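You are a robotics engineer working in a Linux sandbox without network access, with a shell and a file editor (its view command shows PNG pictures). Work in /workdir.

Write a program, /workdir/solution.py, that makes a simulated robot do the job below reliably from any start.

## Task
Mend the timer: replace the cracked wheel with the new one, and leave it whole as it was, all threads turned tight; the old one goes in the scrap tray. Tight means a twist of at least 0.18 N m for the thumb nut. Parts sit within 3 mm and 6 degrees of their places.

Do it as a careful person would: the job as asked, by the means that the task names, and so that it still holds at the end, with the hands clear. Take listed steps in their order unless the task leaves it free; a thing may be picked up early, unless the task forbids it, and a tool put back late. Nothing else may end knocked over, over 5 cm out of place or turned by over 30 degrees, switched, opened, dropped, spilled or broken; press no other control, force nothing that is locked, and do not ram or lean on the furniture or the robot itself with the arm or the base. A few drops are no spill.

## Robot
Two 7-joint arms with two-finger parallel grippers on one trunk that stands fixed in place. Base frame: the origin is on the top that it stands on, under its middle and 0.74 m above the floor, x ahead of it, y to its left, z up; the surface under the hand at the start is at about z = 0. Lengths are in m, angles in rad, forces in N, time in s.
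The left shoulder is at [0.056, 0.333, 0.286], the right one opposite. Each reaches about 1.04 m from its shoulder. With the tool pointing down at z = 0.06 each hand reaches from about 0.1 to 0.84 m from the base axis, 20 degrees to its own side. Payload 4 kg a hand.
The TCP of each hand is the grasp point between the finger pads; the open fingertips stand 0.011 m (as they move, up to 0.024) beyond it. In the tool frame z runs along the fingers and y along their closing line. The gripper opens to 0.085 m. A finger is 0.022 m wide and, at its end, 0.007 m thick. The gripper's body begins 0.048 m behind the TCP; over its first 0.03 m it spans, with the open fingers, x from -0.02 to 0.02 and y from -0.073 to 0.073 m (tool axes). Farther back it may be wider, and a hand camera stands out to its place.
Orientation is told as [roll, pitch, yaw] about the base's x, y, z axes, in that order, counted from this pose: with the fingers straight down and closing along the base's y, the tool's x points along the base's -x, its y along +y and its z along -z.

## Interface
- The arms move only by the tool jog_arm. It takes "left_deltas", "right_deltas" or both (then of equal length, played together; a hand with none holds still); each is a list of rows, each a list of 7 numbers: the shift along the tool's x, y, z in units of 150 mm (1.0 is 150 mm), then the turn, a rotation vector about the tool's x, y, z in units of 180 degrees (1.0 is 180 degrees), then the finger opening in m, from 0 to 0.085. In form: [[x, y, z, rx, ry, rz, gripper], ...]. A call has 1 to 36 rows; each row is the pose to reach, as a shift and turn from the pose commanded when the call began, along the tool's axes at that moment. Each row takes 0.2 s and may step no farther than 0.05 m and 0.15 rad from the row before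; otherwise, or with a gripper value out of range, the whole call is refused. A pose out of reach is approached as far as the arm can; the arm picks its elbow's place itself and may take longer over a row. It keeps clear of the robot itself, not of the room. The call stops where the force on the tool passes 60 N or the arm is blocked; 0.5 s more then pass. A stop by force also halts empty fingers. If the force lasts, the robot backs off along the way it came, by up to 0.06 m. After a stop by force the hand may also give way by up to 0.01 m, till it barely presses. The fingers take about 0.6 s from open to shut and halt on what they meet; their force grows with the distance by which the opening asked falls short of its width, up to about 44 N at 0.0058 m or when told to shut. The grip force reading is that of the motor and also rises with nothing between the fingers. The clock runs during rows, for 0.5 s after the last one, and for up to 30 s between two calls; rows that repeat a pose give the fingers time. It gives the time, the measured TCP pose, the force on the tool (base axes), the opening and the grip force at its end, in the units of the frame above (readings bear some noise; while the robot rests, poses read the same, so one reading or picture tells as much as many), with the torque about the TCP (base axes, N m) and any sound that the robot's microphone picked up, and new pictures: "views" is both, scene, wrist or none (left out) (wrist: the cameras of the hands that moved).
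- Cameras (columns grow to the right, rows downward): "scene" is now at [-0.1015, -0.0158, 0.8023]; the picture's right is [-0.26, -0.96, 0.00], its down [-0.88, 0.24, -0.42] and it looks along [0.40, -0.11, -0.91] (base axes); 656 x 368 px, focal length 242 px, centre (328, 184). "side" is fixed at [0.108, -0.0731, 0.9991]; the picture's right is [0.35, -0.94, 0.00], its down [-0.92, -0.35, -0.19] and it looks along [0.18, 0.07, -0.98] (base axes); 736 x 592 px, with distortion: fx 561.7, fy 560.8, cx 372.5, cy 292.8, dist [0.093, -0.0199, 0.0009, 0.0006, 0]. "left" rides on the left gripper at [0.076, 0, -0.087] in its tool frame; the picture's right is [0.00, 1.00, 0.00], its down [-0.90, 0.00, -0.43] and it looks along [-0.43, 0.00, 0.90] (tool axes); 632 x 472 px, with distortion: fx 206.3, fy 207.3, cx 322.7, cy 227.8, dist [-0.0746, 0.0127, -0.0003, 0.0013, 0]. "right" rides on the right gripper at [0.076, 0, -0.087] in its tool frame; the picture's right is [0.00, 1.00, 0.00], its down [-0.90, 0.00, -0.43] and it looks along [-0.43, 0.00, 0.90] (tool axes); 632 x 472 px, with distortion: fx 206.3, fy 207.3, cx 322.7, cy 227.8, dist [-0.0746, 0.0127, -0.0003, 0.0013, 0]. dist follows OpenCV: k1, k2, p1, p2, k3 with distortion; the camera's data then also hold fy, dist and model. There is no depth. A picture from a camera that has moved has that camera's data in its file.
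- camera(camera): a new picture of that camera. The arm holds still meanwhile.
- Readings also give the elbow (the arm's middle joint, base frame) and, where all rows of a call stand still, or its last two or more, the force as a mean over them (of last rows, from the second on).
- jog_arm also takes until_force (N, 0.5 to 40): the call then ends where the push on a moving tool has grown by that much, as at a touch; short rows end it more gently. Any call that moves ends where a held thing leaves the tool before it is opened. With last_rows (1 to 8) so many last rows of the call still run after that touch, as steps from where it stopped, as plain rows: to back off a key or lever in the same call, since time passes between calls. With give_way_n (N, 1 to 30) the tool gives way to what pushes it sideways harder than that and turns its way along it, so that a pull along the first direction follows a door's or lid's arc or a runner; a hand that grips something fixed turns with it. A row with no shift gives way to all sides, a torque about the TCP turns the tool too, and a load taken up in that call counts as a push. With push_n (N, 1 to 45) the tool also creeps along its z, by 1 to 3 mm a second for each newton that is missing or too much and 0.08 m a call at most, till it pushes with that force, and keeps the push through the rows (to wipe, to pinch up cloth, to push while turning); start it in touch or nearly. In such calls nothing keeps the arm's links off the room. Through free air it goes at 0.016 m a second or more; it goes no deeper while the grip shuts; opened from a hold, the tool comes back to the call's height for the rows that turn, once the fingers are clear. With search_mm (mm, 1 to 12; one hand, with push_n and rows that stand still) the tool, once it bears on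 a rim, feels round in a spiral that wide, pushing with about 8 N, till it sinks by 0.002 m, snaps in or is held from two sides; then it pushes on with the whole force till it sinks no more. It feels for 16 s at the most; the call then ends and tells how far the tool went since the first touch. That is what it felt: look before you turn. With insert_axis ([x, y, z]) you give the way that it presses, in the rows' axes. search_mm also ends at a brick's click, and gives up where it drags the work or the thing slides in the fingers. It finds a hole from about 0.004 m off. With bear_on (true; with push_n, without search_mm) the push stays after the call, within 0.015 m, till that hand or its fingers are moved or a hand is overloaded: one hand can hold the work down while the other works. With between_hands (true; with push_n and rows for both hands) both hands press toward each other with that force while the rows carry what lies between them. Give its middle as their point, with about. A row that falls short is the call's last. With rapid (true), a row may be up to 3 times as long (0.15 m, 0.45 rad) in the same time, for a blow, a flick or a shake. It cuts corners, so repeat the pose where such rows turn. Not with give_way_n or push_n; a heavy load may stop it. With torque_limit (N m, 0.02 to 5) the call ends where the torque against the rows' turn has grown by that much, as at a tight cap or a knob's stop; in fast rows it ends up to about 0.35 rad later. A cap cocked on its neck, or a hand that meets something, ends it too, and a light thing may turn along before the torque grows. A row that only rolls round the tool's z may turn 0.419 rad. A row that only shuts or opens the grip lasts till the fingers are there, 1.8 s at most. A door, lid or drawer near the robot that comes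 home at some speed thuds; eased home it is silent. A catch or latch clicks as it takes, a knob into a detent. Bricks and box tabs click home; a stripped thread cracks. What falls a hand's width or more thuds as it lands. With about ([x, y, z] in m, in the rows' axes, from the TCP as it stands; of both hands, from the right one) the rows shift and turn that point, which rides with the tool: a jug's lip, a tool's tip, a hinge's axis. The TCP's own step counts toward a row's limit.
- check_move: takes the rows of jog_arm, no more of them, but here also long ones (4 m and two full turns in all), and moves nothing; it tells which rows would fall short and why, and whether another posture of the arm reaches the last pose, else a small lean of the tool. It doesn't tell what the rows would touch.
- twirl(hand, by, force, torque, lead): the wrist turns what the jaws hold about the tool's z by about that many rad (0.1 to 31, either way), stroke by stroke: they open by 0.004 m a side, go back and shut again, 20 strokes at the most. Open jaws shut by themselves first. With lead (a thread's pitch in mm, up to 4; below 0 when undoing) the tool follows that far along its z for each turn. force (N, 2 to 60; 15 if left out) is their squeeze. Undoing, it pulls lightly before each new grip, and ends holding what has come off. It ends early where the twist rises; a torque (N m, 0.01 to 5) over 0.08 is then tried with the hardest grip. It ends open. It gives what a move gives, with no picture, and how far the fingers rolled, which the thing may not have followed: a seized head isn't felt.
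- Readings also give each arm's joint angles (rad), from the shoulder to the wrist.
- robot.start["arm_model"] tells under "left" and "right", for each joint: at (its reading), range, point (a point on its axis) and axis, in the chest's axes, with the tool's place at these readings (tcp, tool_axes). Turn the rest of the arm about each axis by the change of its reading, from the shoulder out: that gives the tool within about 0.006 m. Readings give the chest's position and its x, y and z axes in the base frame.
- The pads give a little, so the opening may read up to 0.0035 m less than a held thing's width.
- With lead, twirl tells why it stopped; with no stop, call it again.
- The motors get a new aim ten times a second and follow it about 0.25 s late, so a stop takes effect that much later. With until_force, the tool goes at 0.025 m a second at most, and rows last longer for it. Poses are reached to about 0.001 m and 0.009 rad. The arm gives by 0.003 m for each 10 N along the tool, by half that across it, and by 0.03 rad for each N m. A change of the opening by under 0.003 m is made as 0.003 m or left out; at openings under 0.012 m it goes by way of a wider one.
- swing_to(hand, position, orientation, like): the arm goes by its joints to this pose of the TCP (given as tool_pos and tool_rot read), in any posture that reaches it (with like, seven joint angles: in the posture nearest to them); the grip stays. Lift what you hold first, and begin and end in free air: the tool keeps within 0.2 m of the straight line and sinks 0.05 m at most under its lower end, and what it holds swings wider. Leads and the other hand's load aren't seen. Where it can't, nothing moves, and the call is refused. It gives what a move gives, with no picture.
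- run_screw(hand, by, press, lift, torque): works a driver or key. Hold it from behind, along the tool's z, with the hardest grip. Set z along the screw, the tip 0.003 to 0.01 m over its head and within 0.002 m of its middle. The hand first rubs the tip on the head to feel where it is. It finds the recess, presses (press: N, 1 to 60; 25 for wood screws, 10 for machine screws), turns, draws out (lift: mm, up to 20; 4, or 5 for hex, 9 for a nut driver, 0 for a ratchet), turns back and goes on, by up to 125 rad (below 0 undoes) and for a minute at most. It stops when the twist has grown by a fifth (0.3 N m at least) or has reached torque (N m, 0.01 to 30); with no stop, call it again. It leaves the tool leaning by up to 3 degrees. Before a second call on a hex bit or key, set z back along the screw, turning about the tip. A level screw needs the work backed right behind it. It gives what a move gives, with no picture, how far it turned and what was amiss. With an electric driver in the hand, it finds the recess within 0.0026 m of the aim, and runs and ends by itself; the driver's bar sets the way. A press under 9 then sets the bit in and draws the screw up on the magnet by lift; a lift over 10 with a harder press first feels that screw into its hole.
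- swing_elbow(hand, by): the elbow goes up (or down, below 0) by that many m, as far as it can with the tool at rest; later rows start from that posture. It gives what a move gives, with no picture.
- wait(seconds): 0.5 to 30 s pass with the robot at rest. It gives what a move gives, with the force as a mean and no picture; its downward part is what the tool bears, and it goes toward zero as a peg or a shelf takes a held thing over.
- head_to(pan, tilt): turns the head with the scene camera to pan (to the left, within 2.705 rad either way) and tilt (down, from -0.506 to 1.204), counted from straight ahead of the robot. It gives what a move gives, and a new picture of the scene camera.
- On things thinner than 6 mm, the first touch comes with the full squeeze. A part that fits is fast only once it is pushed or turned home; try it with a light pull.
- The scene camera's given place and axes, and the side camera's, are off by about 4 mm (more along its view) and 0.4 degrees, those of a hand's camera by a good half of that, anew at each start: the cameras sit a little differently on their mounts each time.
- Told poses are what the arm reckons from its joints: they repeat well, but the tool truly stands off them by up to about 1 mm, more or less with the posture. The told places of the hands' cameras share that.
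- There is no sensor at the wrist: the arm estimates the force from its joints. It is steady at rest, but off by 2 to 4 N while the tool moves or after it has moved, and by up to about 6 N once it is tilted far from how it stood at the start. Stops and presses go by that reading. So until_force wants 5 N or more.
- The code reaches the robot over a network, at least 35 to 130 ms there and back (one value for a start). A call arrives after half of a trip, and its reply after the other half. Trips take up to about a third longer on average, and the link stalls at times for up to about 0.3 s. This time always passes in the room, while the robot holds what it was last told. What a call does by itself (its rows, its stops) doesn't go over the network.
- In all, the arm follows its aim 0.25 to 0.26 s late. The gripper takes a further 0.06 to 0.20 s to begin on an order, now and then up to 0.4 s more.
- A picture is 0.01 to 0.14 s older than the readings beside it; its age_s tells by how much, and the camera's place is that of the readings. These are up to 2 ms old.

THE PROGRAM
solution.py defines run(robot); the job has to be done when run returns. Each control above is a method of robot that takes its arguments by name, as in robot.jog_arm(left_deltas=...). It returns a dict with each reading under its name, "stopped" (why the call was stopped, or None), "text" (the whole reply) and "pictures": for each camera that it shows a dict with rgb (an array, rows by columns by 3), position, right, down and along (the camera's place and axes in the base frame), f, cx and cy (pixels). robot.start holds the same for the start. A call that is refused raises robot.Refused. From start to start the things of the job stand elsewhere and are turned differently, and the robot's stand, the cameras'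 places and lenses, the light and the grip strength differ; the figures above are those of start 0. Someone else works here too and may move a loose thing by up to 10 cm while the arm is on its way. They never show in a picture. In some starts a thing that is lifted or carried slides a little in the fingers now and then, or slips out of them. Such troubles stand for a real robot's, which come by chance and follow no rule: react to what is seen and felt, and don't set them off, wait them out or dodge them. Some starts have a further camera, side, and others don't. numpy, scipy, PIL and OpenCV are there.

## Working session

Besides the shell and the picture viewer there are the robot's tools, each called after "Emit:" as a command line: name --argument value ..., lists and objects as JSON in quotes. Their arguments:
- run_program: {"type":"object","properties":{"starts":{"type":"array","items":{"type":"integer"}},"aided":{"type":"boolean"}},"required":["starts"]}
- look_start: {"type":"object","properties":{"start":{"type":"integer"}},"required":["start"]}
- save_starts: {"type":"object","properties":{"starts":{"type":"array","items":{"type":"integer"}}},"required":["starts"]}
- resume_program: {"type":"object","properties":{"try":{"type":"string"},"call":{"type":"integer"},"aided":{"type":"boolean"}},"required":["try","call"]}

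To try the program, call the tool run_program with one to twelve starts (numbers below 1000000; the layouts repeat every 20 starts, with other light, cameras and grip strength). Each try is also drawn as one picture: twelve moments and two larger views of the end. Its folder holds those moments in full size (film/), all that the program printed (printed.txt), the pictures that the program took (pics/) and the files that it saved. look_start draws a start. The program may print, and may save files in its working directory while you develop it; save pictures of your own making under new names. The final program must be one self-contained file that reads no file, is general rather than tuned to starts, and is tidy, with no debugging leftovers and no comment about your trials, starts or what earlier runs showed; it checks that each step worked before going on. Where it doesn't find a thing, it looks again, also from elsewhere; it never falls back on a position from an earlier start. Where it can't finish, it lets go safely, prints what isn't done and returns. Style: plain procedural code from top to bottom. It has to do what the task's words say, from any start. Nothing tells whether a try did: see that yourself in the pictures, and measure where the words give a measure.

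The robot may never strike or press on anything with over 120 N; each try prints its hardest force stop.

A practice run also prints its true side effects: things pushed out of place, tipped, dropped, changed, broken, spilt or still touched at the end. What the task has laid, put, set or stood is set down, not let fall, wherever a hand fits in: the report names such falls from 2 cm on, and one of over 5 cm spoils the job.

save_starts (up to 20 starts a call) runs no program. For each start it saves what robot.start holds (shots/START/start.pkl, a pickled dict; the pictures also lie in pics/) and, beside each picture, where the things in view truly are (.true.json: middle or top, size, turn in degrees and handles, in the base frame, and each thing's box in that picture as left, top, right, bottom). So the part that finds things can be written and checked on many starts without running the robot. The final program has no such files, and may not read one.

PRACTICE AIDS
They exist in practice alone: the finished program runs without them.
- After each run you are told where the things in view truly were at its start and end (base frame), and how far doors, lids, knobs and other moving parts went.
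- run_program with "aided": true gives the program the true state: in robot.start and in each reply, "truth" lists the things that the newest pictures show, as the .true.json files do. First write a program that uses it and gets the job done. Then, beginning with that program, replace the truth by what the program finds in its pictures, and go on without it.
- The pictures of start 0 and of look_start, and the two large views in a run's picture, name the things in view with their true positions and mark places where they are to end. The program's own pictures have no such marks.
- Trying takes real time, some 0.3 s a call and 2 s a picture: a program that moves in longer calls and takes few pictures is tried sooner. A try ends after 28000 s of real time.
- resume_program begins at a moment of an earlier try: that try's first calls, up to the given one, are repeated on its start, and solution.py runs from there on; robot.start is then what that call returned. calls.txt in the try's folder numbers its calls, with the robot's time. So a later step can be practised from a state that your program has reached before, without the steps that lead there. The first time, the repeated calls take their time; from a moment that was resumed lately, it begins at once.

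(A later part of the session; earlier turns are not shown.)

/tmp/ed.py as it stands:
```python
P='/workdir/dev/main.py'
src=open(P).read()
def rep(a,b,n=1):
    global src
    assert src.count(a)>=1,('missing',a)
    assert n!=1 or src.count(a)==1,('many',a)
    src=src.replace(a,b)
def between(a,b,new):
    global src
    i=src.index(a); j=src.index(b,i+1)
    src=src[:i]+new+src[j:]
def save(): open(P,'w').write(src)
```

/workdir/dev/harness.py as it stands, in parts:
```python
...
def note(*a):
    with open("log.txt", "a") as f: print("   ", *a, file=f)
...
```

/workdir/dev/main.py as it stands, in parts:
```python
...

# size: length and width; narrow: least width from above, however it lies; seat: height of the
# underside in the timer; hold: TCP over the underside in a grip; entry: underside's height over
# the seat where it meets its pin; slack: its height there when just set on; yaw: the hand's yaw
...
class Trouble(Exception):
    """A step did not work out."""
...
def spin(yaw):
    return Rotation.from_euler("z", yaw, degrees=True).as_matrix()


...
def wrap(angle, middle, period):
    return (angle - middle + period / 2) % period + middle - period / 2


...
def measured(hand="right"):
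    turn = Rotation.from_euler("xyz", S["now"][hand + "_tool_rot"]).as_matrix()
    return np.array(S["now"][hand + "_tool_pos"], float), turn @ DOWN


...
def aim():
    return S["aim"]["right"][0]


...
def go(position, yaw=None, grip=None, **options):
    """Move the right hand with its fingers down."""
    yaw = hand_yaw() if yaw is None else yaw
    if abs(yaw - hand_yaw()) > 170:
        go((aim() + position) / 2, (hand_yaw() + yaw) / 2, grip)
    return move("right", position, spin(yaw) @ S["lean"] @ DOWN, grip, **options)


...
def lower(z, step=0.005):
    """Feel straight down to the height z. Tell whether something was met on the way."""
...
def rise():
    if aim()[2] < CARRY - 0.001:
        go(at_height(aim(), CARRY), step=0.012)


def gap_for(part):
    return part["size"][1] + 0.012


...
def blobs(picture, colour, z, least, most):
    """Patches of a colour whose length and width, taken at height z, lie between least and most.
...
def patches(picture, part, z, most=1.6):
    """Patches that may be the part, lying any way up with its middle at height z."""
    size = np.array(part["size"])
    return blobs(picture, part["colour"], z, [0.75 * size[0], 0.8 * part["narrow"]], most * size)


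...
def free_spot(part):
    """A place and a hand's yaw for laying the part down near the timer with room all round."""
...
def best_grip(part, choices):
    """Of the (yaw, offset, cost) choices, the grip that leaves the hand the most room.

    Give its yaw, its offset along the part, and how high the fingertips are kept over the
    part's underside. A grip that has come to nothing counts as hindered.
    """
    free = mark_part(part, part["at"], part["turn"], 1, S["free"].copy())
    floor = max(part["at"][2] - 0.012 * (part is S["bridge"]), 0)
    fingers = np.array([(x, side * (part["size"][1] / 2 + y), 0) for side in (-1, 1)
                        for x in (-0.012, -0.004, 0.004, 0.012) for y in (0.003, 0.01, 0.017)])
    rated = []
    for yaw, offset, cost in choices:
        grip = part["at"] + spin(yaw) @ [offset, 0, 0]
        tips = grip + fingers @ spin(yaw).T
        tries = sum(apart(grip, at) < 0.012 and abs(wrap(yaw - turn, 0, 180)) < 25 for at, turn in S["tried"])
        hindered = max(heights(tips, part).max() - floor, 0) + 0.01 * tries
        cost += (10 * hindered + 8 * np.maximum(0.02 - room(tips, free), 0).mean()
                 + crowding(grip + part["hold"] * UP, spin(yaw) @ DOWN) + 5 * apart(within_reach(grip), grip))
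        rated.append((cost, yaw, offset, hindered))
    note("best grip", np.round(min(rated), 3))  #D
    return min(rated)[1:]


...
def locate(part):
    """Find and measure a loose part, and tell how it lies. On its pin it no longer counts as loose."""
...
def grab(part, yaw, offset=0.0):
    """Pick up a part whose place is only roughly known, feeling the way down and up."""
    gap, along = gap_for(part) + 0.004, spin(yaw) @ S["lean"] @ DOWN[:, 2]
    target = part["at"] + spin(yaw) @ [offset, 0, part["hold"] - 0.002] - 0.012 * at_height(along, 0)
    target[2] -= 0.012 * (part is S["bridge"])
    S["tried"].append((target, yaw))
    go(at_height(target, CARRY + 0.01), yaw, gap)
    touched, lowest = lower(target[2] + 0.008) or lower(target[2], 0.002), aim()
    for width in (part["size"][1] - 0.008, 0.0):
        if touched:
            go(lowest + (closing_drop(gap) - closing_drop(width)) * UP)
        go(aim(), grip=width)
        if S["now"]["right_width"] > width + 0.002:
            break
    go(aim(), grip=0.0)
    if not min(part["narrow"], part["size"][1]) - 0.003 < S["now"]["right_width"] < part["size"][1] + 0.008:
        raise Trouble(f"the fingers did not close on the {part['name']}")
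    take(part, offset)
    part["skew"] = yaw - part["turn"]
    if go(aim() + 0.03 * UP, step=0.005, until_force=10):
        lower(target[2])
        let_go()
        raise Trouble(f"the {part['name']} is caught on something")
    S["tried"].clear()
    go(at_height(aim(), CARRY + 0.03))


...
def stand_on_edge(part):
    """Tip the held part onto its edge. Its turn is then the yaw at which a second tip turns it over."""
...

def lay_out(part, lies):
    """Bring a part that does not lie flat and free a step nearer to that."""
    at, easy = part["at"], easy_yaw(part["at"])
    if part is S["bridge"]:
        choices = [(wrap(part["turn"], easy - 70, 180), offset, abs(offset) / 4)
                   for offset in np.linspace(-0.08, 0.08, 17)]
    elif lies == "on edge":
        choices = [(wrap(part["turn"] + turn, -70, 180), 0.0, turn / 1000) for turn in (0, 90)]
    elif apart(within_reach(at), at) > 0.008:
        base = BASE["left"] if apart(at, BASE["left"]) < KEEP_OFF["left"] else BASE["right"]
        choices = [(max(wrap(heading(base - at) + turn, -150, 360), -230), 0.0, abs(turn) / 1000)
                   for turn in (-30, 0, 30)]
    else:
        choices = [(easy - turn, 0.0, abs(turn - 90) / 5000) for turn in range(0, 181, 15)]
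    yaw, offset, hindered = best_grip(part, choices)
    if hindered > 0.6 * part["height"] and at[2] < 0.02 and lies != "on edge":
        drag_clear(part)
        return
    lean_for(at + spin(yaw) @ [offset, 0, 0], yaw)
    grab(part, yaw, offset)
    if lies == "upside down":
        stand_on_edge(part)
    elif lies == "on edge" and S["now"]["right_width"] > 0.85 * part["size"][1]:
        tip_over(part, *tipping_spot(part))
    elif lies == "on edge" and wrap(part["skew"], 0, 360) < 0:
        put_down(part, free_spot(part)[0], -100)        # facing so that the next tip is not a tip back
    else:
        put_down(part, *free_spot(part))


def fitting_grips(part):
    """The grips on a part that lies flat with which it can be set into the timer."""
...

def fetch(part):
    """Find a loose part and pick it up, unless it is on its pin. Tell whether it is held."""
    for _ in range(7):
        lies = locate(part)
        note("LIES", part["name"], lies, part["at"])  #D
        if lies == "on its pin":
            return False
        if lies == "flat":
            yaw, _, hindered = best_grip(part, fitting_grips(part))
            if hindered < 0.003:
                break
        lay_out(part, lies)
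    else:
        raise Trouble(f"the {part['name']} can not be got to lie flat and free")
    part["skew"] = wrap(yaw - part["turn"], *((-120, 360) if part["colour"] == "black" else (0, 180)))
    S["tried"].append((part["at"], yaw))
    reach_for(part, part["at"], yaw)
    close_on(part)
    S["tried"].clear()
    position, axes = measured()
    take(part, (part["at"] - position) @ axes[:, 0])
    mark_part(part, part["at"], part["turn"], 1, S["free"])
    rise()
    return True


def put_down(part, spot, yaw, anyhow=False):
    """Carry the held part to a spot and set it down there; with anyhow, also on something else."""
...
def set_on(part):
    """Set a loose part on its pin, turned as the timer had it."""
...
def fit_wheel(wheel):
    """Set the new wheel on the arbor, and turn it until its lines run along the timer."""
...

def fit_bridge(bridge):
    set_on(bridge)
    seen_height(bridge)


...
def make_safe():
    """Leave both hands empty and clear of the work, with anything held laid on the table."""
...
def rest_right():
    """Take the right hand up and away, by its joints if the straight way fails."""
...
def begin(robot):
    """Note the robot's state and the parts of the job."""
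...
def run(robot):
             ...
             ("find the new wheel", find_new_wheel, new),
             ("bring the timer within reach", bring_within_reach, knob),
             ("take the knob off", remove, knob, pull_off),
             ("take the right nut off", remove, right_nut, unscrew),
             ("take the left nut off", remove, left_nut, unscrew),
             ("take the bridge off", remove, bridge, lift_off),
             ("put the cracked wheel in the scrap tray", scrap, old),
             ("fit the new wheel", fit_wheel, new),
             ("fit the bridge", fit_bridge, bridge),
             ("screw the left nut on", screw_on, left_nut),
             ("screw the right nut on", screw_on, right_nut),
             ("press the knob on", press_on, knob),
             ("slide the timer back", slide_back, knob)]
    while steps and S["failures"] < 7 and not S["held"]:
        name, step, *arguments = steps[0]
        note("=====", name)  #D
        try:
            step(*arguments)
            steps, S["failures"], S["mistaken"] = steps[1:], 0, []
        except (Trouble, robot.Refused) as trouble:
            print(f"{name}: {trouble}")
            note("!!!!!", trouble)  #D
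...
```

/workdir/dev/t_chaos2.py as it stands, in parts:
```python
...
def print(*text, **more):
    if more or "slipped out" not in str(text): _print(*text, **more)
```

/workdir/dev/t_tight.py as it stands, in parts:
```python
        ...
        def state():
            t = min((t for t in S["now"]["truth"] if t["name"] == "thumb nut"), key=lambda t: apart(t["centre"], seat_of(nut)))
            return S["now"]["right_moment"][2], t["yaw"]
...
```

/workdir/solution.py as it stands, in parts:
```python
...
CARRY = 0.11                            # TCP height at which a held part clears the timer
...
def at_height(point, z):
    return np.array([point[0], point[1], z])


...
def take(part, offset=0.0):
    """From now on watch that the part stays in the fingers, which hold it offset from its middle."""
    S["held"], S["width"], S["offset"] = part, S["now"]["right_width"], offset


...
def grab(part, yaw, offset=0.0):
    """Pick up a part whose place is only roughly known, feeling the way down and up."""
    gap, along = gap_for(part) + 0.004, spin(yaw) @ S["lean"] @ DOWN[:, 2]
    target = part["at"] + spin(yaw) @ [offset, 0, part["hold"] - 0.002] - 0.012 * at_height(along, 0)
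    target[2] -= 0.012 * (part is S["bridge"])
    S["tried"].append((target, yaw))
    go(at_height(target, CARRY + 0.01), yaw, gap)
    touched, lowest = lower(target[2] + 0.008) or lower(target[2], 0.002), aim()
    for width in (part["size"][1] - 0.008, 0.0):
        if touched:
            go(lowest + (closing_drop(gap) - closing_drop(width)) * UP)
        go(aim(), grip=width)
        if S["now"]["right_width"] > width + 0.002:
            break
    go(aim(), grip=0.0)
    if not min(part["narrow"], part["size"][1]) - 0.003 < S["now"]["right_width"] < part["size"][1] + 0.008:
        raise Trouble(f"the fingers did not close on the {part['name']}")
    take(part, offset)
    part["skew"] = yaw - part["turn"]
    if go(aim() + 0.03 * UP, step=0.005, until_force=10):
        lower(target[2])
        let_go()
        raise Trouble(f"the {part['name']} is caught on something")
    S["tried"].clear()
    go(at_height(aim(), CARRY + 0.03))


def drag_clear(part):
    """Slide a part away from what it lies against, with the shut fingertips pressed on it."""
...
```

View /tmp/m.png

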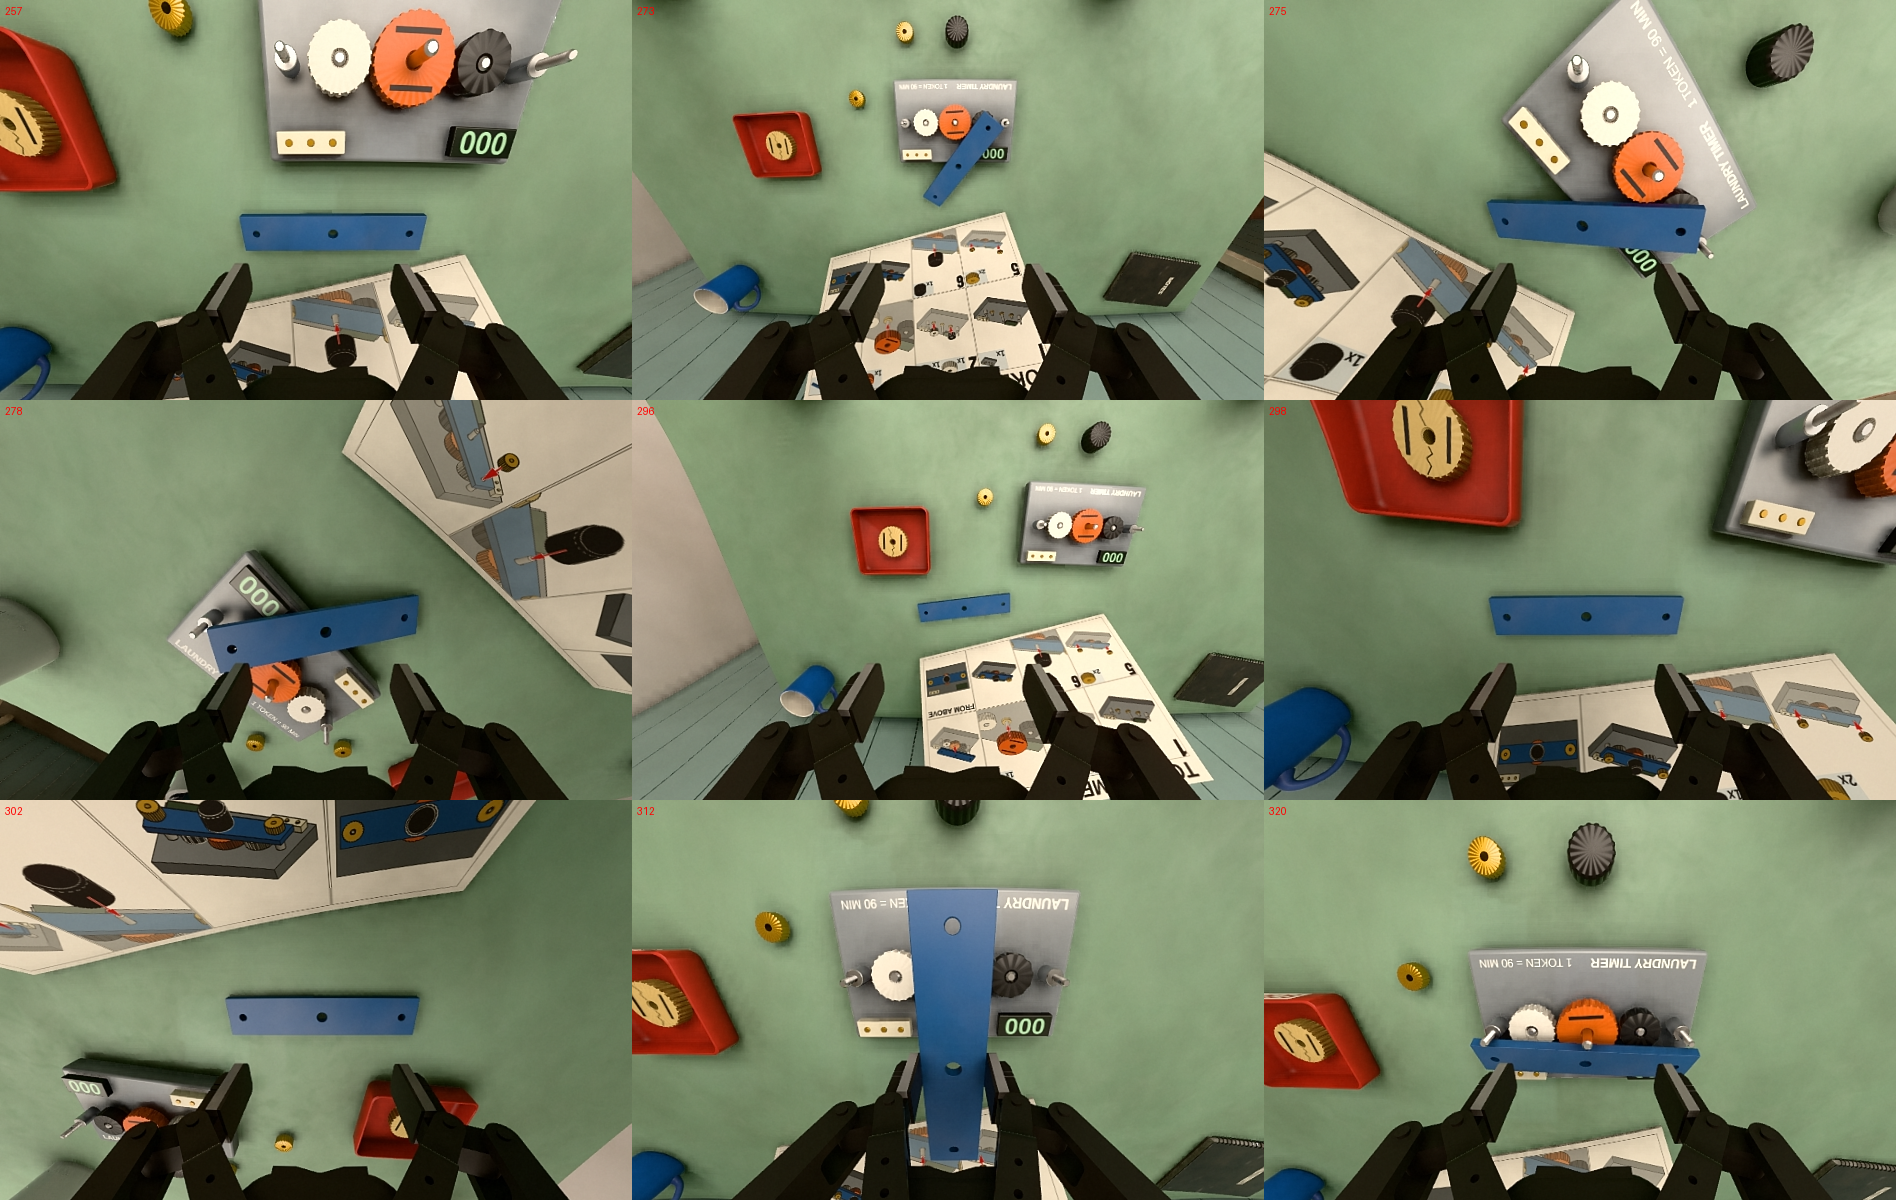

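```bash
cd /workdir && cat > /tmp/cmp.py <<'E'
import sys, glob, json, numpy as np
from PIL import Image
from multiprocessing import Pool
src=open('/workdir/dev/final_v2.py').read()
G={}
exec(src,G)
def load(p):
    j=json.load(open(p[:-4]+'.json'))
    d={k:(np.array(v) if isinstance(v,list) else v) for k,v in j.items()}
    d['rgb']=np.array(Image.open(p).convert('RGB'))
    return G['with_colours'](d)
def f(p):
    pic=load(p); out=[]
    for z in (0.004,0.05):
        a=G['patches'](pic,G['BRIDGE'],z,2.0); b=G['patches'](pic,dict(G['BRIDGE'],narrow=0.008),z,2.0)
        if len(a)!=len(b): out.append((p[14:],z,'count',[(np.round(x['at'][:2],3).tolist(),np.round(x['size'],3).tolist(),bool(x['on_table'])) for x in b if all(G['apart'](x['at'],y['at'])>0.01 for y in a)], len(a),len(b)))
        else:
            for x,y in zip(a,b):
                d=G['apart'](x['at'],y['at']); dy=abs(G['wrap'](x['yaw']-y['yaw'],0,180))
                if d>0.002 or dy>1.5: out.append((p[14:],z,'shift',round(d,4),round(dy,1),np.round(x['size'],3).tolist(),np.round(y['size'],3).tolist()))
    return out
ps=[]
for r in sorted(glob.glob('/workdir/runs/030_start*')+glob.glob('/workdir/runs/021_start*')):
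    q=sorted(glob.glob(r+'/pics/*_right.png'))
    ps+=[p for p in q if 165<int(p.split('/')[-1][:3])<340]
print(len(ps))
with Pool(4) as P:
    res=P.map(f,ps)
n=0
for o in res:
    for x in o: print(x); n+=1
print(n)
E
nproc; timeout 550 python /tmp/cmp.py | cut -c1-200 | tail -70
```

```text
2
('030_start110/pics/264_right.png', 0.004, 'count', [([0.172, 0.099], [0.192, 0.022], True)], 0, 1)
('030_start110/pics/264_right.png', 0.05, 'count', [([0.193, 0.099], [0.148, 0.018], True)], 0, 1)
('030_start110/pics/292_right.png', 0.004, 'count', [([0.156, 0.075], [0.148, 0.042], True)], 0, 1)
('030_start110/pics/303_right.png', 0.004, 'count', [([0.172, 0.099], [0.192, 0.022], True)], 0, 1)
('030_start110/pics/303_right.png', 0.05, 'count', [([0.191, 0.099], [0.148, 0.016], True)], 0, 1)
('030_start110/pics/323_right.png', 0.05, 'count', [([0.541, -0.408], [0.174, 0.016], False)], 1, 2)
('030_start111/pics/195_right.png', 0.004, 'count', [([0.173, 0.148], [0.19, 0.012], True)], 0, 1)
('030_start111/pics/195_right.png', 0.05, 'count', [([0.194, 0.149], [0.148, 0.01], True)], 0, 1)
('030_start111/pics/236_right.png', 0.004, 'count', [([0.172, 0.148], [0.19, 0.014], True)], 0, 1)
('030_start111/pics/236_right.png', 0.05, 'count', [([0.193, 0.147], [0.148, 0.012], True)], 0, 1)
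('030_start111/pics/291_right.png', 0.004, 'shift', np.float64(0.002), np.float64(0.1), [0.26, 0.068], [0.268, 0.068])
('030_start111/pics/291_right.png', 0.05, 'shift', np.float64(0.0026), np.float64(0.0), [0.152, 0.065], [0.157, 0.065])
('030_start111/pics/297_right.png', 0.004, 'shift', np.float64(0.002), np.float64(0.0), [0.194, 0.062], [0.198, 0.062])
('030_start112/pics/193_right.png', 0.004, 'shift', np.float64(0.016), np.float64(0.0), [0.16, 0.044], [0.192, 0.044])
('030_start112/pics/193_right.png', 0.05, 'shift', np.float64(0.0021), np.float64(0.0), [0.17, 0.065], [0.177, 0.066])
('030_start112/pics/234_right.png', 0.004, 'shift', np.float64(0.002), np.float64(0.0), [0.188, 0.044], [0.192, 0.044])
('030_start112/pics/234_right.png', 0.05, 'shift', np.float64(0.002), np.float64(0.0), [0.144, 0.034], [0.148, 0.034])
('030_start112/pics/270_right.png', 0.004, 'count', [], 1, 0)
('030_start112/pics/289_right.png', 0.004, 'shift', np.float64(0.002), np.float64(0.0), [0.23, 0.054], [0.234, 0.054])
('030_start112/pics/289_right.png', 0.05, 'shift', np.float64(0.002), np.float64(0.0), [0.174, 0.042], [0.178, 0.042])
('030_start112/pics/309_right.png', 0.004, 'shift', np.float64(0.003), np.float64(0.0), [0.23, 0.056], [0.236, 0.056])
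('030_start112/pics/309_right.png', 0.05, 'shift', np.float64(0.002), np.float64(0.0), [0.174, 0.042], [0.178, 0.042])
('030_start113/pics/174_right.png', 0.05, 'count', [], 2, 1)
('030_start113/pics/176_right.png', 0.05, 'shift', np.float64(0.0021), np.float64(0.0), [0.16, 0.053], [0.164, 0.054])
('030_start113/pics/206_right.png', 0.05, 'count', [([0.552, -0.395], [0.152, 0.042], False)], 0, 1)
('030_start113/pics/215_right.png', 0.05, 'count', [([0.553, -0.414], [0.143, 0.04], False)], 0, 1)
('030_start113/pics/222_right.png', 0.004, 'shift', np.float64(0.003), np.float64(0.0), [0.164, 0.042], [0.17, 0.042])
('030_start113/pics/251_right.png', 0.05, 'count', [([0.322, 0.161], [0.144, 0.034], True)], 1, 2)
('030_start113/pics/253_right.png', 0.05, 'shift', np.float64(0.0105), np.float64(12.0), [0.183, 0.073], [0.184, 0.077])
('030_start113/pics/269_right.png', 0.05, 'shift', np.float64(0.0022), np.float64(0.0), [0.164, 0.055], [0.168, 0.057])
('030_start113/pics/282_right.png', 0.05, 'shift', np.float64(0.0025), np.float64(0.0), [0.189, 0.061], [0.194, 0.061])
('030_start113/pics/294_right.png', 0.004, 'count', [([0.21, 0.288], [0.194, 0.018], False)], 0, 1)
('030_start113/pics/294_right.png', 0.05, 'count', [([0.266, 0.135], [0.144, 0.014], False)], 0, 1)
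('030_start114/pics/203_right.png', 0.004, 'count', [([0.169, 0.099], [0.2, 0.012], True)], 0, 1)
('030_start114/pics/203_right.png', 0.05, 'count', [([0.189, 0.1], [0.154, 0.008], True)], 0, 1)
('030_start114/pics/243_right.png', 0.004, 'count', [([0.17, 0.099], [0.2, 0.01], True)], 0, 1)
('030_start114/pics/243_right.png', 0.05, 'count', [([0.189, 0.1], [0.154, 0.008], True)], 0, 1)
('030_start114/pics/298_right.png', 0.05, 'shift', np.float64(0.002), np.float64(0.0), [0.2, 0.05], [0.204, 0.05])
('030_start114/pics/301_right.png', 0.05, 'shift', np.float64(0.002), np.float64(0.0), [0.176, 0.044], [0.18, 0.044])
('030_start114/pics/305_right.png', 0.004, 'shift', np.float64(0.003), np.float64(0.0), [0.264, 0.06], [0.27, 0.06])
('030_start114/pics/305_right.png', 0.05, 'shift', np.float64(0.003), np.float64(0.0), [0.198, 0.046], [0.204, 0.046])
('030_start115/pics/197_right.png', 0.004, 'shift', np.float64(0.0045), np.float64(0.0), [0.152, 0.06], [0.16, 0.064])
('030_start115/pics/219_right.png', 0.05, 'count', [([0.499, -0.268], [0.157, 0.036], False)], 1, 2)
('030_start115/pics/238_right.png', 0.05, 'count', [([0.499, -0.268], [0.152, 0.036], False)], 0, 1)
('030_start115/pics/249_right.png', 0.004, 'shift', np.float64(0.003), np.float64(0.0), [0.144, 0.048], [0.15, 0.048])
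('030_start115/pics/257_right.png', 0.05, 'count', [([0.54, -0.332], [0.15, 0.032], False)], 0, 1)
('030_start115/pics/262_right.png', 0.004, 'count', [([0.554, -0.432], [0.149, 0.019], True)], 1, 2)
('030_start115/pics/262_right.png', 0.05, 'count', [([0.516, -0.385], [0.27, 0.024], False)], 1, 2)
('030_start115/pics/267_right.png', 0.004, 'shift', np.float64(0.0048), np.float64(0.0), [0.149, 0.026], [0.161, 0.026])
('030_start115/pics/267_right.png', 0.05, 'count', [([0.518, -0.387], [0.268, 0.021], False)], 1, 2)
('030_start115/pics/278_right.png', 0.05, 'count', [([0.492, -0.274], [0.149, 0.036], False)], 0, 1)
('030_start115/pics/290_right.png', 0.05, 'shift', np.float64(0.0134), np.float64(0.0), [0.2, 0.054], [0.226, 0.055])
('030_start115/pics/306_right.png', 0.05, 'shift', np.float64(0.0132), np.float64(0.0), [0.196, 0.054], [0.224, 0.054])
('030_start115/pics/315_right.png', 0.05, 'count', [([0.515, -0.341], [0.144, 0.064], False)], 1, 2)
('030_start115/pics/329_right.png', 0.05, 'count', [([0.499, -0.267], [0.152, 0.036], False)], 1, 2)
('030_start117/pics/194_right.png', 0.004, 'count', [([0.432, 0.073], [0.144, 0.046], True)], 0, 1)
('030_start117/pics/219_right.png', 0.05, 'count', [([0.397, 0.015], [0.148, 0.036], True)], 0, 1)
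('030_start117/pics/252_right.png', 0.004, 'shift', np.float64(0.002), np.float64(0.0), [0.162, 0.046], [0.166, 0.046])
('030_start117/pics/278_right.png', 0.05, 'shift', np.float64(0.0019), np.float64(2.1), [0.174, 0.044], [0.176, 0.046])
('030_start118/pics/222_right.png', 0.004, 'count', [([0.166, 0.085], [0.16, 0.014], True)], 0, 1)
('030_start118/pics/314_right.png', 0.05, 'shift', np.float64(0.002), np.float64(0.0), [0.206, 0.052], [0.21, 0.052])
('030_start118/pics/317_right.png', 0.004, 'shift', np.float64(0.003), np.float64(0.0), [0.234, 0.06], [0.24, 0.06])
('030_start118/pics/317_right.png', 0.05, 'shift', np.float64(0.002), np.float64(0.0), [0.178, 0.046], [0.182, 0.046])
('030_start118/pics/321_right.png', 0.004, 'shift', np.float64(0.003), np.float64(0.0), [0.262, 0.062], [0.268, 0.062])
('030_start118/pics/321_right.png', 0.05, 'shift', np.float64(0.002), np.float64(0.0), [0.198, 0.048], [0.202, 0.048])
('030_start119/pics/198_right.png', 0.004, 'count', [([0.173, 0.097], [0.192, 0.012], True)], 0, 1)
('030_start119/pics/198_right.png', 0.05, 'count', [([0.194, 0.097], [0.148, 0.009], True)], 0, 1)
('030_start119/pics/228_right.png', 0.004, 'shift', np.float64(0.002), np.float64(0.0), [0.148, 0.042], [0.152, 0.042])
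('030_start119/pics/239_right.png', 0.004, 'count', [([0.174, 0.097], [0.192, 0.01], True)], 0, 1)
145
```

```bash
cd /workdir && cp dev/main.py dev/main_v6.py && python - <<'E'
exec(open('/tmp/ed.py').read())
rep('''    """Patches that may be the part, lying any way up with its middle at height z."""
    size = np.array(part["size"])
    return blobs(picture, part["colour"], z, [0.75 * size[0], 0.8 * part["narrow"]], most * size)
''','''    """Patches that may be the part, with its middle at height z. After a mishap it may stand on edge."""
    size, widths = np.array(part["size"]), {part["narrow"], part["height" if S["failures"] else "narrow"]}
    return [blob for width in widths
            for blob in blobs(picture, part["colour"], z, [0.75 * size[0], 0.8 * width], most * size)]
''')
rep('''# size: length and width; narrow: least width from above, however it lies; seat: height of the
''','''# size: length and width; narrow: least width that it is known by from above; seat: height of the
''')
rep('''    fingers = np.array([(x, side * (part["size"][1] / 2 + y), 0) for side in (-1, 1)
                        for x in (-0.012, -0.004, 0.004, 0.012) for y in (0.003, 0.01, 0.017)])
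''','''    swept = np.arange(-0.011 if part is S["bridge"] else 0.003, 0.018, 0.007) + part["size"][1] / 2
    fingers = np.array([(x, y, 0) for x in (-0.012, -0.004, 0.004, 0.012) for y in (*swept, *-swept)])
''')
rep('''    if not min(part["narrow"], part["size"][1]) - 0.003 < S["now"]["right_width"] < part["size"][1] + 0.008:
''','''    if not part["height"] - 0.004 < S["now"]["right_width"] < part["size"][1] + 0.008:
''')
rep('''def lay_out(part, lies):
''','''def lay_on_face(bridge):
    """Stand the bridge, held by its faces, on the table and push it over.

    It has slid off the timer's middle, so the face that looks away from there is to come up.
    """
    side = np.sign((S["timer"] - bridge["at"]) @ measured()[1][:, 1])
    spot, yaw = free_spot(bridge)
    way = spin(yaw) @ [0, 0.04 * side, 0]
    put_down(bridge, spot - way / 2, yaw, anyhow=True)
    go(aim(), grip=gap_for(bridge))
    lower(0.048)
    go(aim() + way, step=0.005)
    rise()


def lay_out(part, lies):
''')
rep('''    if lies == "upside down":
        stand_on_edge(part)
    elif''','''    if part is S["bridge"] and S["width"] < 2 * part["height"]:
        lay_on_face(part)
    elif lies == "upside down":
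        stand_on_edge(part)
    elif''')
between('def fetch(part):','''    part["skew"] = wrap(yaw - part["turn"], *''','''def lay_flat(part):
    """Get a loose part to lie flat and free. Give the yaw to take it by; None if it is on its pin."""
    for _ in range(7):
        lies = locate(part)
        note("LIES", part["name"], lies, part["at"])  #D
        if lies == "on its pin":
            return None
        if lies == "flat":
            yaw, _, hindered = best_grip(part, fitting_grips(part))
            if hindered < 0.003:
                return yaw
        lay_out(part, lies)
    raise Trouble(f"the {part['name']} can not be got to lie flat and free")


def fetch(part):
    """Find a loose part and pick it up, unless it is on its pin. Tell whether it is held."""
    yaw = lay_flat(part)
    if yaw is None:
        return False
''')
rep('''def fit_bridge(bridge):
    set_on(bridge)
''','''def fit_bridge(bridge, wheel):
    """Set the bridge on its studs. After a mishap, see first that the wheel is still in line."""
    if S["failures"] and bridge["at"] is not None and lay_flat(bridge) is not None:
        fit_wheel(wheel)
    set_on(bridge)
''')
rep('''fit_bridge, bridge),''','''fit_bridge, bridge, new),''')
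rep('''S["failures"] < 7 and''','''S["failures"] < 10 and''')
save()
E
cat > /tmp/mkres.py <<'E'
import sys, glob, json, pickle, base64, zlib, numpy as np
from PIL import Image
run=sys.argv[1]
G={'note':lambda *a:None}
exec(open('/workdir/dev/main.py').read(),G)
def load(n):
    p=f'/workdir/runs/{run}/pics/{n}_right'
    j=json.load(open(p+'.json'))
    d={k:(np.array(v) if isinstance(v,list) else v) for k,v in j.items()}
    d['rgb']=np.array(Image.open(p+'.png').convert('RGB'))
    return G['with_colours'](G['remount'](d,S['mount']))
S=G['S']; S['mount']=np.zeros(6); S['failures']=0
ns=[p.split('/')[-1][:3] for p in sorted(glob.glob(f'/workdir/runs/{run}/pics/*_right.png'))][1:7]
it=iter(ns)
G['overviews']=lambda first: iter([load(next(it))])
G['go']=lambda *a,**k:None; G['rise']=lambda:None
G['look']=lambda: load(next(it))
G['study_timer']()
print(S['timer'],S['timer yaw'],S['mount'])
st={k:(S[k].tolist() if k in('timer','mount') else S[k]) for k in ('timer','timer yaw','mount')}
st['timer yaw']=float(st['timer yaw'])
st['marks']=[np.clip(m,0,255).astype(np.uint8).tolist() for m in S['marks']]; st['back']=np.clip(S['back'],0,255).astype(np.uint8).tolist()
open('/tmp/state.txt','w').write(base64.b64encode(zlib.compress(json.dumps(st).encode())).decode())
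E
python /tmp/mkres.py 030_start117 && python - <<'E'
st=open('/tmp/state.txt').read()
open('/workdir/dev/t_edge.py','w').write('''
import json, zlib, base64
ST = json.loads(zlib.decompress(base64.b64decode("%s")))
def _run(robot):
    knob, rn, ln, bridge, old, new = begin(robot)
    S["aim"]["right"] = measured()
    S.update({"timer": np.array(ST["timer"]), "timer yaw": ST["timer yaw"], "mount": np.array(ST["mount"]),
              "marks": [np.array(m, np.float32) for m in ST["marks"]], "back": np.array(ST["back"], np.float32)})
    S["tray"] = dict(at=np.array([0.32, -0.23, 0.03]), yaw=90.0)
    for p, at in ((knob, (0.16, 0.101, 0)), (rn, (0.159, 0.021, 0)), (ln, (0.249, -0.069, 0)), (old, (0.32, -0.23, 0.004)), (bridge, (0.33, 0.1, 0))):
        p["at"] = np.array(at, float)
    new["at"] = None
    for S["failures"] in range(3, 10):
        note("=====")
        try:
            fit_bridge(bridge, new); print("ok"); break
        except (Trouble, robot.Refused) as t:
            print(t); note("!!!!!", t); make_safe()
    rest_right()
''' % st)
E
dev/build dev/t_edge.py
```

```text
[0.29041412 0.09891021 0.        ] -0.19372420318738476 [ 0.00062355 -0.00173004 -0.00283426 -0.00102408  0.00167964  0.00074373]
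1559 solution.py
```

Emit:
resume_program --try "030_start117" --call 251 --aided true

```text
start 117: the program ran to its end; ended at 808 s after 176 calls; force stops 0; side effects: none; picture: runs/031_start117/film.png
truly, at the start (base frame, m): timer bridge middle [0.29, 0.1, 0.05], turned -90.0 degrees; ratchet gear middle [0.29, 0.145, 0.037], turned -90.0 degrees; new wheel middle [0.356, -0.103, 0.007], turned 35.0 degrees; timer gear middle [0.29, 0.053, 0.037], turned -90.0 degrees; thumb nut middle [0.29, 0.18, 0.061], turned -90.0 degrees; thumb nut middle [0.29, 0.02, 0.061], turned -90.0 degrees; winding knob middle [0.29, 0.1, 0.066], turned -90.0 degrees; cracked wheel middle [0.29, 0.1, 0.037], turned -90.0 degrees; meter scrap top [0.32, -0.23, 0.004], turned -90.0 degrees; token timer chassis middle [0.29, 0.1, 0.034], turned -90.0 degrees; leaflet middle [0.608, 0.028, 0.133], turned -74.0 degrees; scrap tray middle [0.32, -0.23, 0.015], turned -90.0 degrees
truly, at the end (base frame, m): timer bridge middle [0.29, 0.099, 0.05], turned -90.0 degrees; ratchet gear middle [0.29, 0.144, 0.037], turned -86.0 degrees; new wheel middle [0.29, 0.098, 0.037], turned 91.0 degrees; timer gear middle [0.29, 0.051, 0.037], turned -89.0 degrees; thumb nut middle [0.159, 0.021, 0.007], turned 109.0 degrees; thumb nut middle [0.249, -0.069, 0.007], turned 108.0 degrees; winding knob middle [0.16, 0.101, 0.011], turned -145.0 degrees; cracked wheel middle [0.32, -0.23, 0.011], turned -6.0 degrees; meter scrap top [0.32, -0.23, 0.004], turned -90.0 degrees; scrap tray middle [0.32, -0.23, 0.015], turned -90.0 degrees; leaflet middle [0.608, 0.028, 0.133], turned -74.0 degrees; token timer chassis middle [0.29, 0.098, 0.034], turned -90.0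 degrees; repairs book middle [0.65, 0.62, 0.007], turned -10.0 degrees
the bridge slipped out of the fingers
the bridge slipped out of the fingers
ok
```

```bash
cd /workdir && grep -n -E "=====|!!!!!|LIES|TRUE timer bridge|TRUE new|best grip|put down|lowered|rough|STOP" runs/031_start117/log.txt | cut -c1-190
```

```text
1:    =====
3:        TRUE timer bridge ([0.448, -0.099, 0.004], -83.0, 0)
5:        TRUE new wheel ([0.29, 0.098, 0.037], 93.0, 0)
22:    rough [ 0.4484 -0.1002  0.0029] [(97, array([0.1992, 0.0479])), (97, array([0.2001, 0.0486]))]
33:    LIES bridge flat [ 0.4486 -0.1004  0.    ]
34:    best grip [  0.    -82.859   0.      0.   ]
59:    rough [ 0.4485 -0.1001  0.0024] [(97, array([0.1995, 0.0481])), (97, array([0.1998, 0.049 ]))]
70:    LIES bridge flat [ 0.4486 -0.1004  0.    ]
71:    best grip [  0.022 -82.862   0.      0.   ]
83:        TRUE timer bridge ([0.449, -0.099, 0.09], -83.0, 0)
85:        TRUE timer bridge ([0.335, 0.097, 0.1], 0.0, 0)
90:#34 jog_ r12 t571.1 [0.2931, 0.0975, 0.1111] [0.0, 0.007, -1.513] F[0.7, -0.7, 1.9] Mz -0.09 w 0.0 q[1.3 0.7 1.7 0.9]  STOP stopped in row 12 (right hand): the held thing left the tool
91:        TRUE timer bridge ([0.317, 0.099, 0.046], -93.0, 23)
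92:        TRUE new wheel ([0.29, 0.098, 0.038], 94.0, 5)
94:    !!!!! the bridge slipped out of the fingers
99:    =====
105:    rough [0.3167 0.0976 0.0435] [(87, array([0.1986, 0.0359])), (87, array([0.1949, 0.0447]))]
122:    rough [0.3162 0.0974 0.0442] [(87, array([0.2605, 0.0497])), (86, array([0.2607, 0.065 ]))]
127:    LIES bridge awkwardly [0.3162 0.0974 0.0442]
128:    best grip [  0.236 -93.315   0.02    0.013]
131:        TRUE timer bridge ([0.318, 0.099, 0.047], -93.0, 25)
132:        TRUE new wheel ([0.29, 0.098, 0.037], 94.0, 1)
133:#62 jog_ r4 t621.2 [0.3144, 0.0761, 0.0633] [-0.005, 0.0, -1.625] F[-0.8, -0.3, 3.9] Mz -0.12 w 0.0563 q[1.1 0.7 1.7 0.7] until_force STOP stopped in row 3 (right hand): the force on the
134:        TRUE timer bridge ([0.318, 0.099, 0.047], -94.0, 27)
135:        TRUE new wheel ([0.29, 0.098, 0.037], 94.0, 0)
136:#63 jog_ r6 t622.5 [0.3147, 0.0763, 0.0633] [-0.003, 0.0, -1.625] F[-1.4, -1.2, 3.3] Mz -0.18 w 0.0563 q[1.1 0.7 1.7 0.7] until_force STOP stopped in row 4 (right hand): the force on the
139:        TRUE timer bridge ([0.318, 0.099, 0.047], -94.0, 28)
140:        TRUE new wheel ([0.29, 0.099, 0.037], 94.0, 0)
143:        TRUE timer bridge ([0.322, 0.102, 0.052], -93.0, 55)
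146:        TRUE timer bridge ([0.318, 0.1, 0.066], -93.0, 89)
147:        TRUE new wheel ([0.29, 0.098, 0.038], 101.0, 6)
148:    !!!!! the bridge slipped out of the fingers
150:        TRUE timer bridge ([0.316, 0.098, 0.049], -89.0, 54)
151:        TRUE new wheel ([0.289, 0.098, 0.037], 100.0, 0)
156:    =====
172:    rough [0.3143 0.1001 0.047 ] [(90, array([0.222, 0.018])), (92, array([0.2182, 0.0489]))]
177:    LIES bridge awkwardly [0.3143 0.1001 0.047 ]
178:    best grip [  0.207 -89.246  -0.02    0.01 ]
181:#92 jog_ r4 t665.8 [0.3149, 0.1212, 0.0636] [0.004, 0.002, -1.557] F[-0.8, 1.2, 1.1] Mz -0.03 w 0.0563 q[1.1 0.8 1.6 0.5] until_force STOP stopped in row 4 (right hand): the force on the
182:        TRUE timer bridge ([0.316, 0.099, 0.049], -89.0, 54)
184:#93 jog_ r5 t667.3 [0.3143, 0.1209, 0.0635] [-0.002, 0.002, -1.557] F[-1.0, 0.5, 1.0] Mz 0.0 w 0.0563 q[1.1 0.8 1.6 0.5] until_force STOP stopped in row 5 (right hand): the force on the 
185:        TRUE timer bridge ([0.316, 0.099, 0.049], -89.0, 53)
187:        TRUE timer bridge ([0.316, 0.099, 0.049], -89.0, 54)
189:        TRUE timer bridge ([0.316, 0.099, 0.049], -89.0, 53)
190:        TRUE new wheel ([0.289, 0.098, 0.037], 100.0, 2)
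193:        TRUE timer bridge ([0.318, 0.099, 0.048], -89.0, 90)
194:        TRUE new wheel ([0.289, 0.098, 0.037], 106.0, 0)
197:        TRUE timer bridge ([0.315, 0.098, 0.078], -89.0, 90)
198:        TRUE new wheel ([0.29, 0.098, 0.037], 101.0, 0)
200:        TRUE timer bridge ([0.315, 0.098, 0.12], -89.0, 90)
202:        TRUE timer bridge ([0.45, 0.047, 0.12], -90.0, 90)
203:#102 jog_ r22 t681.2 [0.4508, 0.0696, 0.0411] [0.003, -0.002, -1.573] F[-0.9, -0.9, 0.8] Mz -0.14 w 0.0081 q[0.8 0.9 1.4 0.8] until_force STOP stopped in row 22 (right hand): the force o
204:        TRUE timer bridge ([0.451, 0.047, 0.021], -90.0, 90)
205:#103 jog_ r6 t682.6 [0.4503, 0.0701, 0.0399] [0.003, -0.005, -1.573] F[-0.8, -1.4, 2.6] Mz -0.11 w 0.0081 q[0.8 0.9 1.4 0.8] until_force STOP stopped in row 4 (right hand): the force on 
206:        TRUE timer bridge ([0.45, 0.047, 0.02], -90.0, 90)
207:#104 jog_ r5 t684.0 [0.4502, 0.0702, 0.0399] [0.002, -0.005, -1.574] F[-0.4, -0.3, 2.9] Mz -0.09 w 0.0081 q[0.8 0.9 1.4 0.8] until_force STOP stopped in row 4 (right hand): the force on 
208:        TRUE timer bridge ([0.45, 0.048, 0.02], -90.0, 90)
209:    put down at 0.0154
215:        TRUE timer bridge ([0.426, 0.048, 0.004], -90.0, 0)
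224:    rough [0.4266 0.0469 0.0024] [(89, array([0.1983, 0.0475])), (89, array([0.1984, 0.0488]))]
235:    LIES bridge flat [0.4265 0.0467 0.    ]
236:    best grip [  0.029 -90.451   0.      0.   ]
264:        TRUE new wheel ([0.29, 0.098, 0.037], 91.0, 0)
284:    rough [0.4268 0.0458 0.0029] [(90, array([0.198, 0.046])), (89, array([0.1984, 0.0491]))]
295:    LIES bridge flat [0.4264 0.0465 0.    ]
296:    best grip [  0.028 -90.443   0.      0.   ]
308:        TRUE timer bridge ([0.427, 0.047, 0.09], -90.0, 0)
310:        TRUE timer bridge ([0.334, 0.097, 0.1], 0.0, 1)
316:        TRUE timer bridge ([0.29, 0.098, 0.09], -90.0, 0)
318:        TRUE timer bridge ([0.29, 0.098, 0.091], -90.0, 0)
320:        TRUE timer bridge ([0.29, 0.098, 0.083], -90.0, 0)
322:        TRUE timer bridge ([0.29, 0.098, 0.082], -90.0, 0)
325:        TRUE timer bridge ([0.29, 0.098, 0.079], -90.0, 0)
328:        TRUE timer bridge ([0.29, 0.099, 0.077], -90.0, 0)
330:#164 jog_ r15 t783.9 [0.2907, 0.0978, 0.0707] [-0.004, 0.007, -1.564] F[1.0, 0.0, 2.4] Mz -0.06 w 0.04 q[1.1 0.7 1.7 0.6] until_force STOP stopped in row 15 (right hand): the force on th
331:        TRUE timer bridge ([0.29, 0.099, 0.05], -90.0, 0)
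332:#165 jog_ r3 t785.2 [0.2905, 0.0977, 0.0707] [-0.004, 0.007, -1.572] F[0.2, -0.1, 0.9] Mz -0.1 w 0.04 q[1.1 0.7 1.7 0.6] until_force STOP stopped in row 3 (right hand): the force on the 
333:    lowered bridge [0.2599 0.2569 0.2   ]
341:    rough [0.2907 0.0979 0.0477] [(89, array([0.1965, 0.0477])), (89, array([0.1962, 0.0445]))]
```

```bash
cd /workdir && python - <<'E'
exec(open('/tmp/ed.py').read())
rep('''    take(part, offset)
    part["skew"] = yaw - part["turn"]
''','''    take(part, offset)
    part["skew"], S["width"] = yaw - part["turn"], part["height"]       # lifted, it may turn onto its faces
''')
rep('''    go(at_height(aim(), CARRY + 0.03))

''','''    go(at_height(aim(), CARRY + 0.03))
    take(part, offset)

''')
save()
E
dev/build final; awk 'length>110' solution.py; grep -n -E "note\(|#D|truth|open\(" solution.py; cp solution.py dev/final_v3.py; diff dev/final_v2.py dev/final_v3.py
```

```text
1486 solution.py
45c45
< # size: length and width; narrow: least width from above, however it lies; seat: height of the
---
> # size: length and width; narrow: least width that it is known by from above; seat: height of the
354,356c354,357
<     """Patches that may be the part, lying any way up with its middle at height z."""
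<     size = np.array(part["size"])
<     return blobs(picture, part["colour"], z, [0.75 * size[0], 0.8 * part["narrow"]], most * size)
---
>     """Patches that may be the part, with its middle at height z. After a mishap it may stand on edge."""
>     size, widths = np.array(part["size"]), {part["narrow"], part["height" if S["failures"] else "narrow"]}
>     return [blob for width in widths
>             for blob in blobs(picture, part["colour"], z, [0.75 * size[0], 0.8 * width], most * size)]
698,699c699,700
<     fingers = np.array([(x, side * (part["size"][1] / 2 + y), 0) for side in (-1, 1)
<                         for x in (-0.012, -0.004, 0.004, 0.012) for y in (0.003, 0.01, 0.017)])
---
>     swept = np.arange(-0.011 if part is S["bridge"] else 0.003, 0.018, 0.007) + part["size"][1] / 2
>     fingers = np.array([(x, y, 0) for x in (-0.012, -0.004, 0.004, 0.012) for y in (*swept, *-swept)])
936c937
<     if not min(part["narrow"], part["size"][1]) - 0.003 < S["now"]["right_width"] < part["size"][1] + 0.008:
---
>     if not part["height"] - 0.004 < S["now"]["right_width"] < part["size"][1] + 0.008:
939c940
<     part["skew"] = yaw - part["turn"]
---
>     part["skew"], S["width"] = yaw - part["turn"], part["height"]       # lifted, it may turn onto its faces
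945a947
>     take(part, offset)
983a986,1000
> def lay_on_face(bridge):
>     """Stand the bridge, held by its faces, on the table and push it over.
> 
>     It has slid off the timer's middle, so the face that looks away from there is to come up.
>     """
>     side = np.sign((S["timer"] - bridge["at"]) @ measured()[1][:, 1])
>     spot, yaw = free_spot(bridge)
>     way = spin(yaw) @ [0, 0.04 * side, 0]
>     put_down(bridge, spot - way / 2, yaw, anyhow=True)
>     go(aim(), grip=gap_for(bridge))
>     lower(0.048)
>     go(aim() + way, step=0.005)
>     rise()
> 
> 
1004c1021,1023
<     if lies == "upside down":
---
>     if part is S["bridge"] and S["width"] < 2 * part["height"]:
>         lay_on_face(part)
>     elif lies == "upside down":
1026,1027c1045,1046
< def fetch(part):
<     """Find a loose part and pick it up, unless it is on its pin. Tell whether it is held."""
---
> def lay_flat(part):
>     """Get a loose part to lie flat and free. Give the yaw to take it by; None if it is on its pin."""
1031c1050
<             return False
---
>             return None
1035c1054
<                 break
---
>                 return yaw
1037,1038c1056,1063
<     else:
<         raise Trouble(f"the {part['name']} can not be got to lie flat and free")
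---
>     raise Trouble(f"the {part['name']} can not be got to lie flat and free")
> 
> 
> def fetch(part):
>     """Find a loose part and pick it up, unless it is on its pin. Tell whether it is held."""
>     yaw = lay_flat(part)
>     if yaw is None:
>         return False
1276c1301,1304
< def fit_bridge(bridge):
---
> def fit_bridge(bridge, wheel):
>     """Set the bridge on its studs. After a mishap, see first that the wheel is still in line."""
>     if S["failures"] and bridge["at"] is not None and lay_flat(bridge) is not None:
>         fit_wheel(wheel)
1437c1465
<              ("fit the bridge", fit_bridge, bridge),
---
>              ("fit the bridge", fit_bridge, bridge, new),
1442c1470
<     while steps and S["failures"] < 7 and not S["held"]:
---
>     while steps and S["failures"] < 10 and not S["held"]:
```

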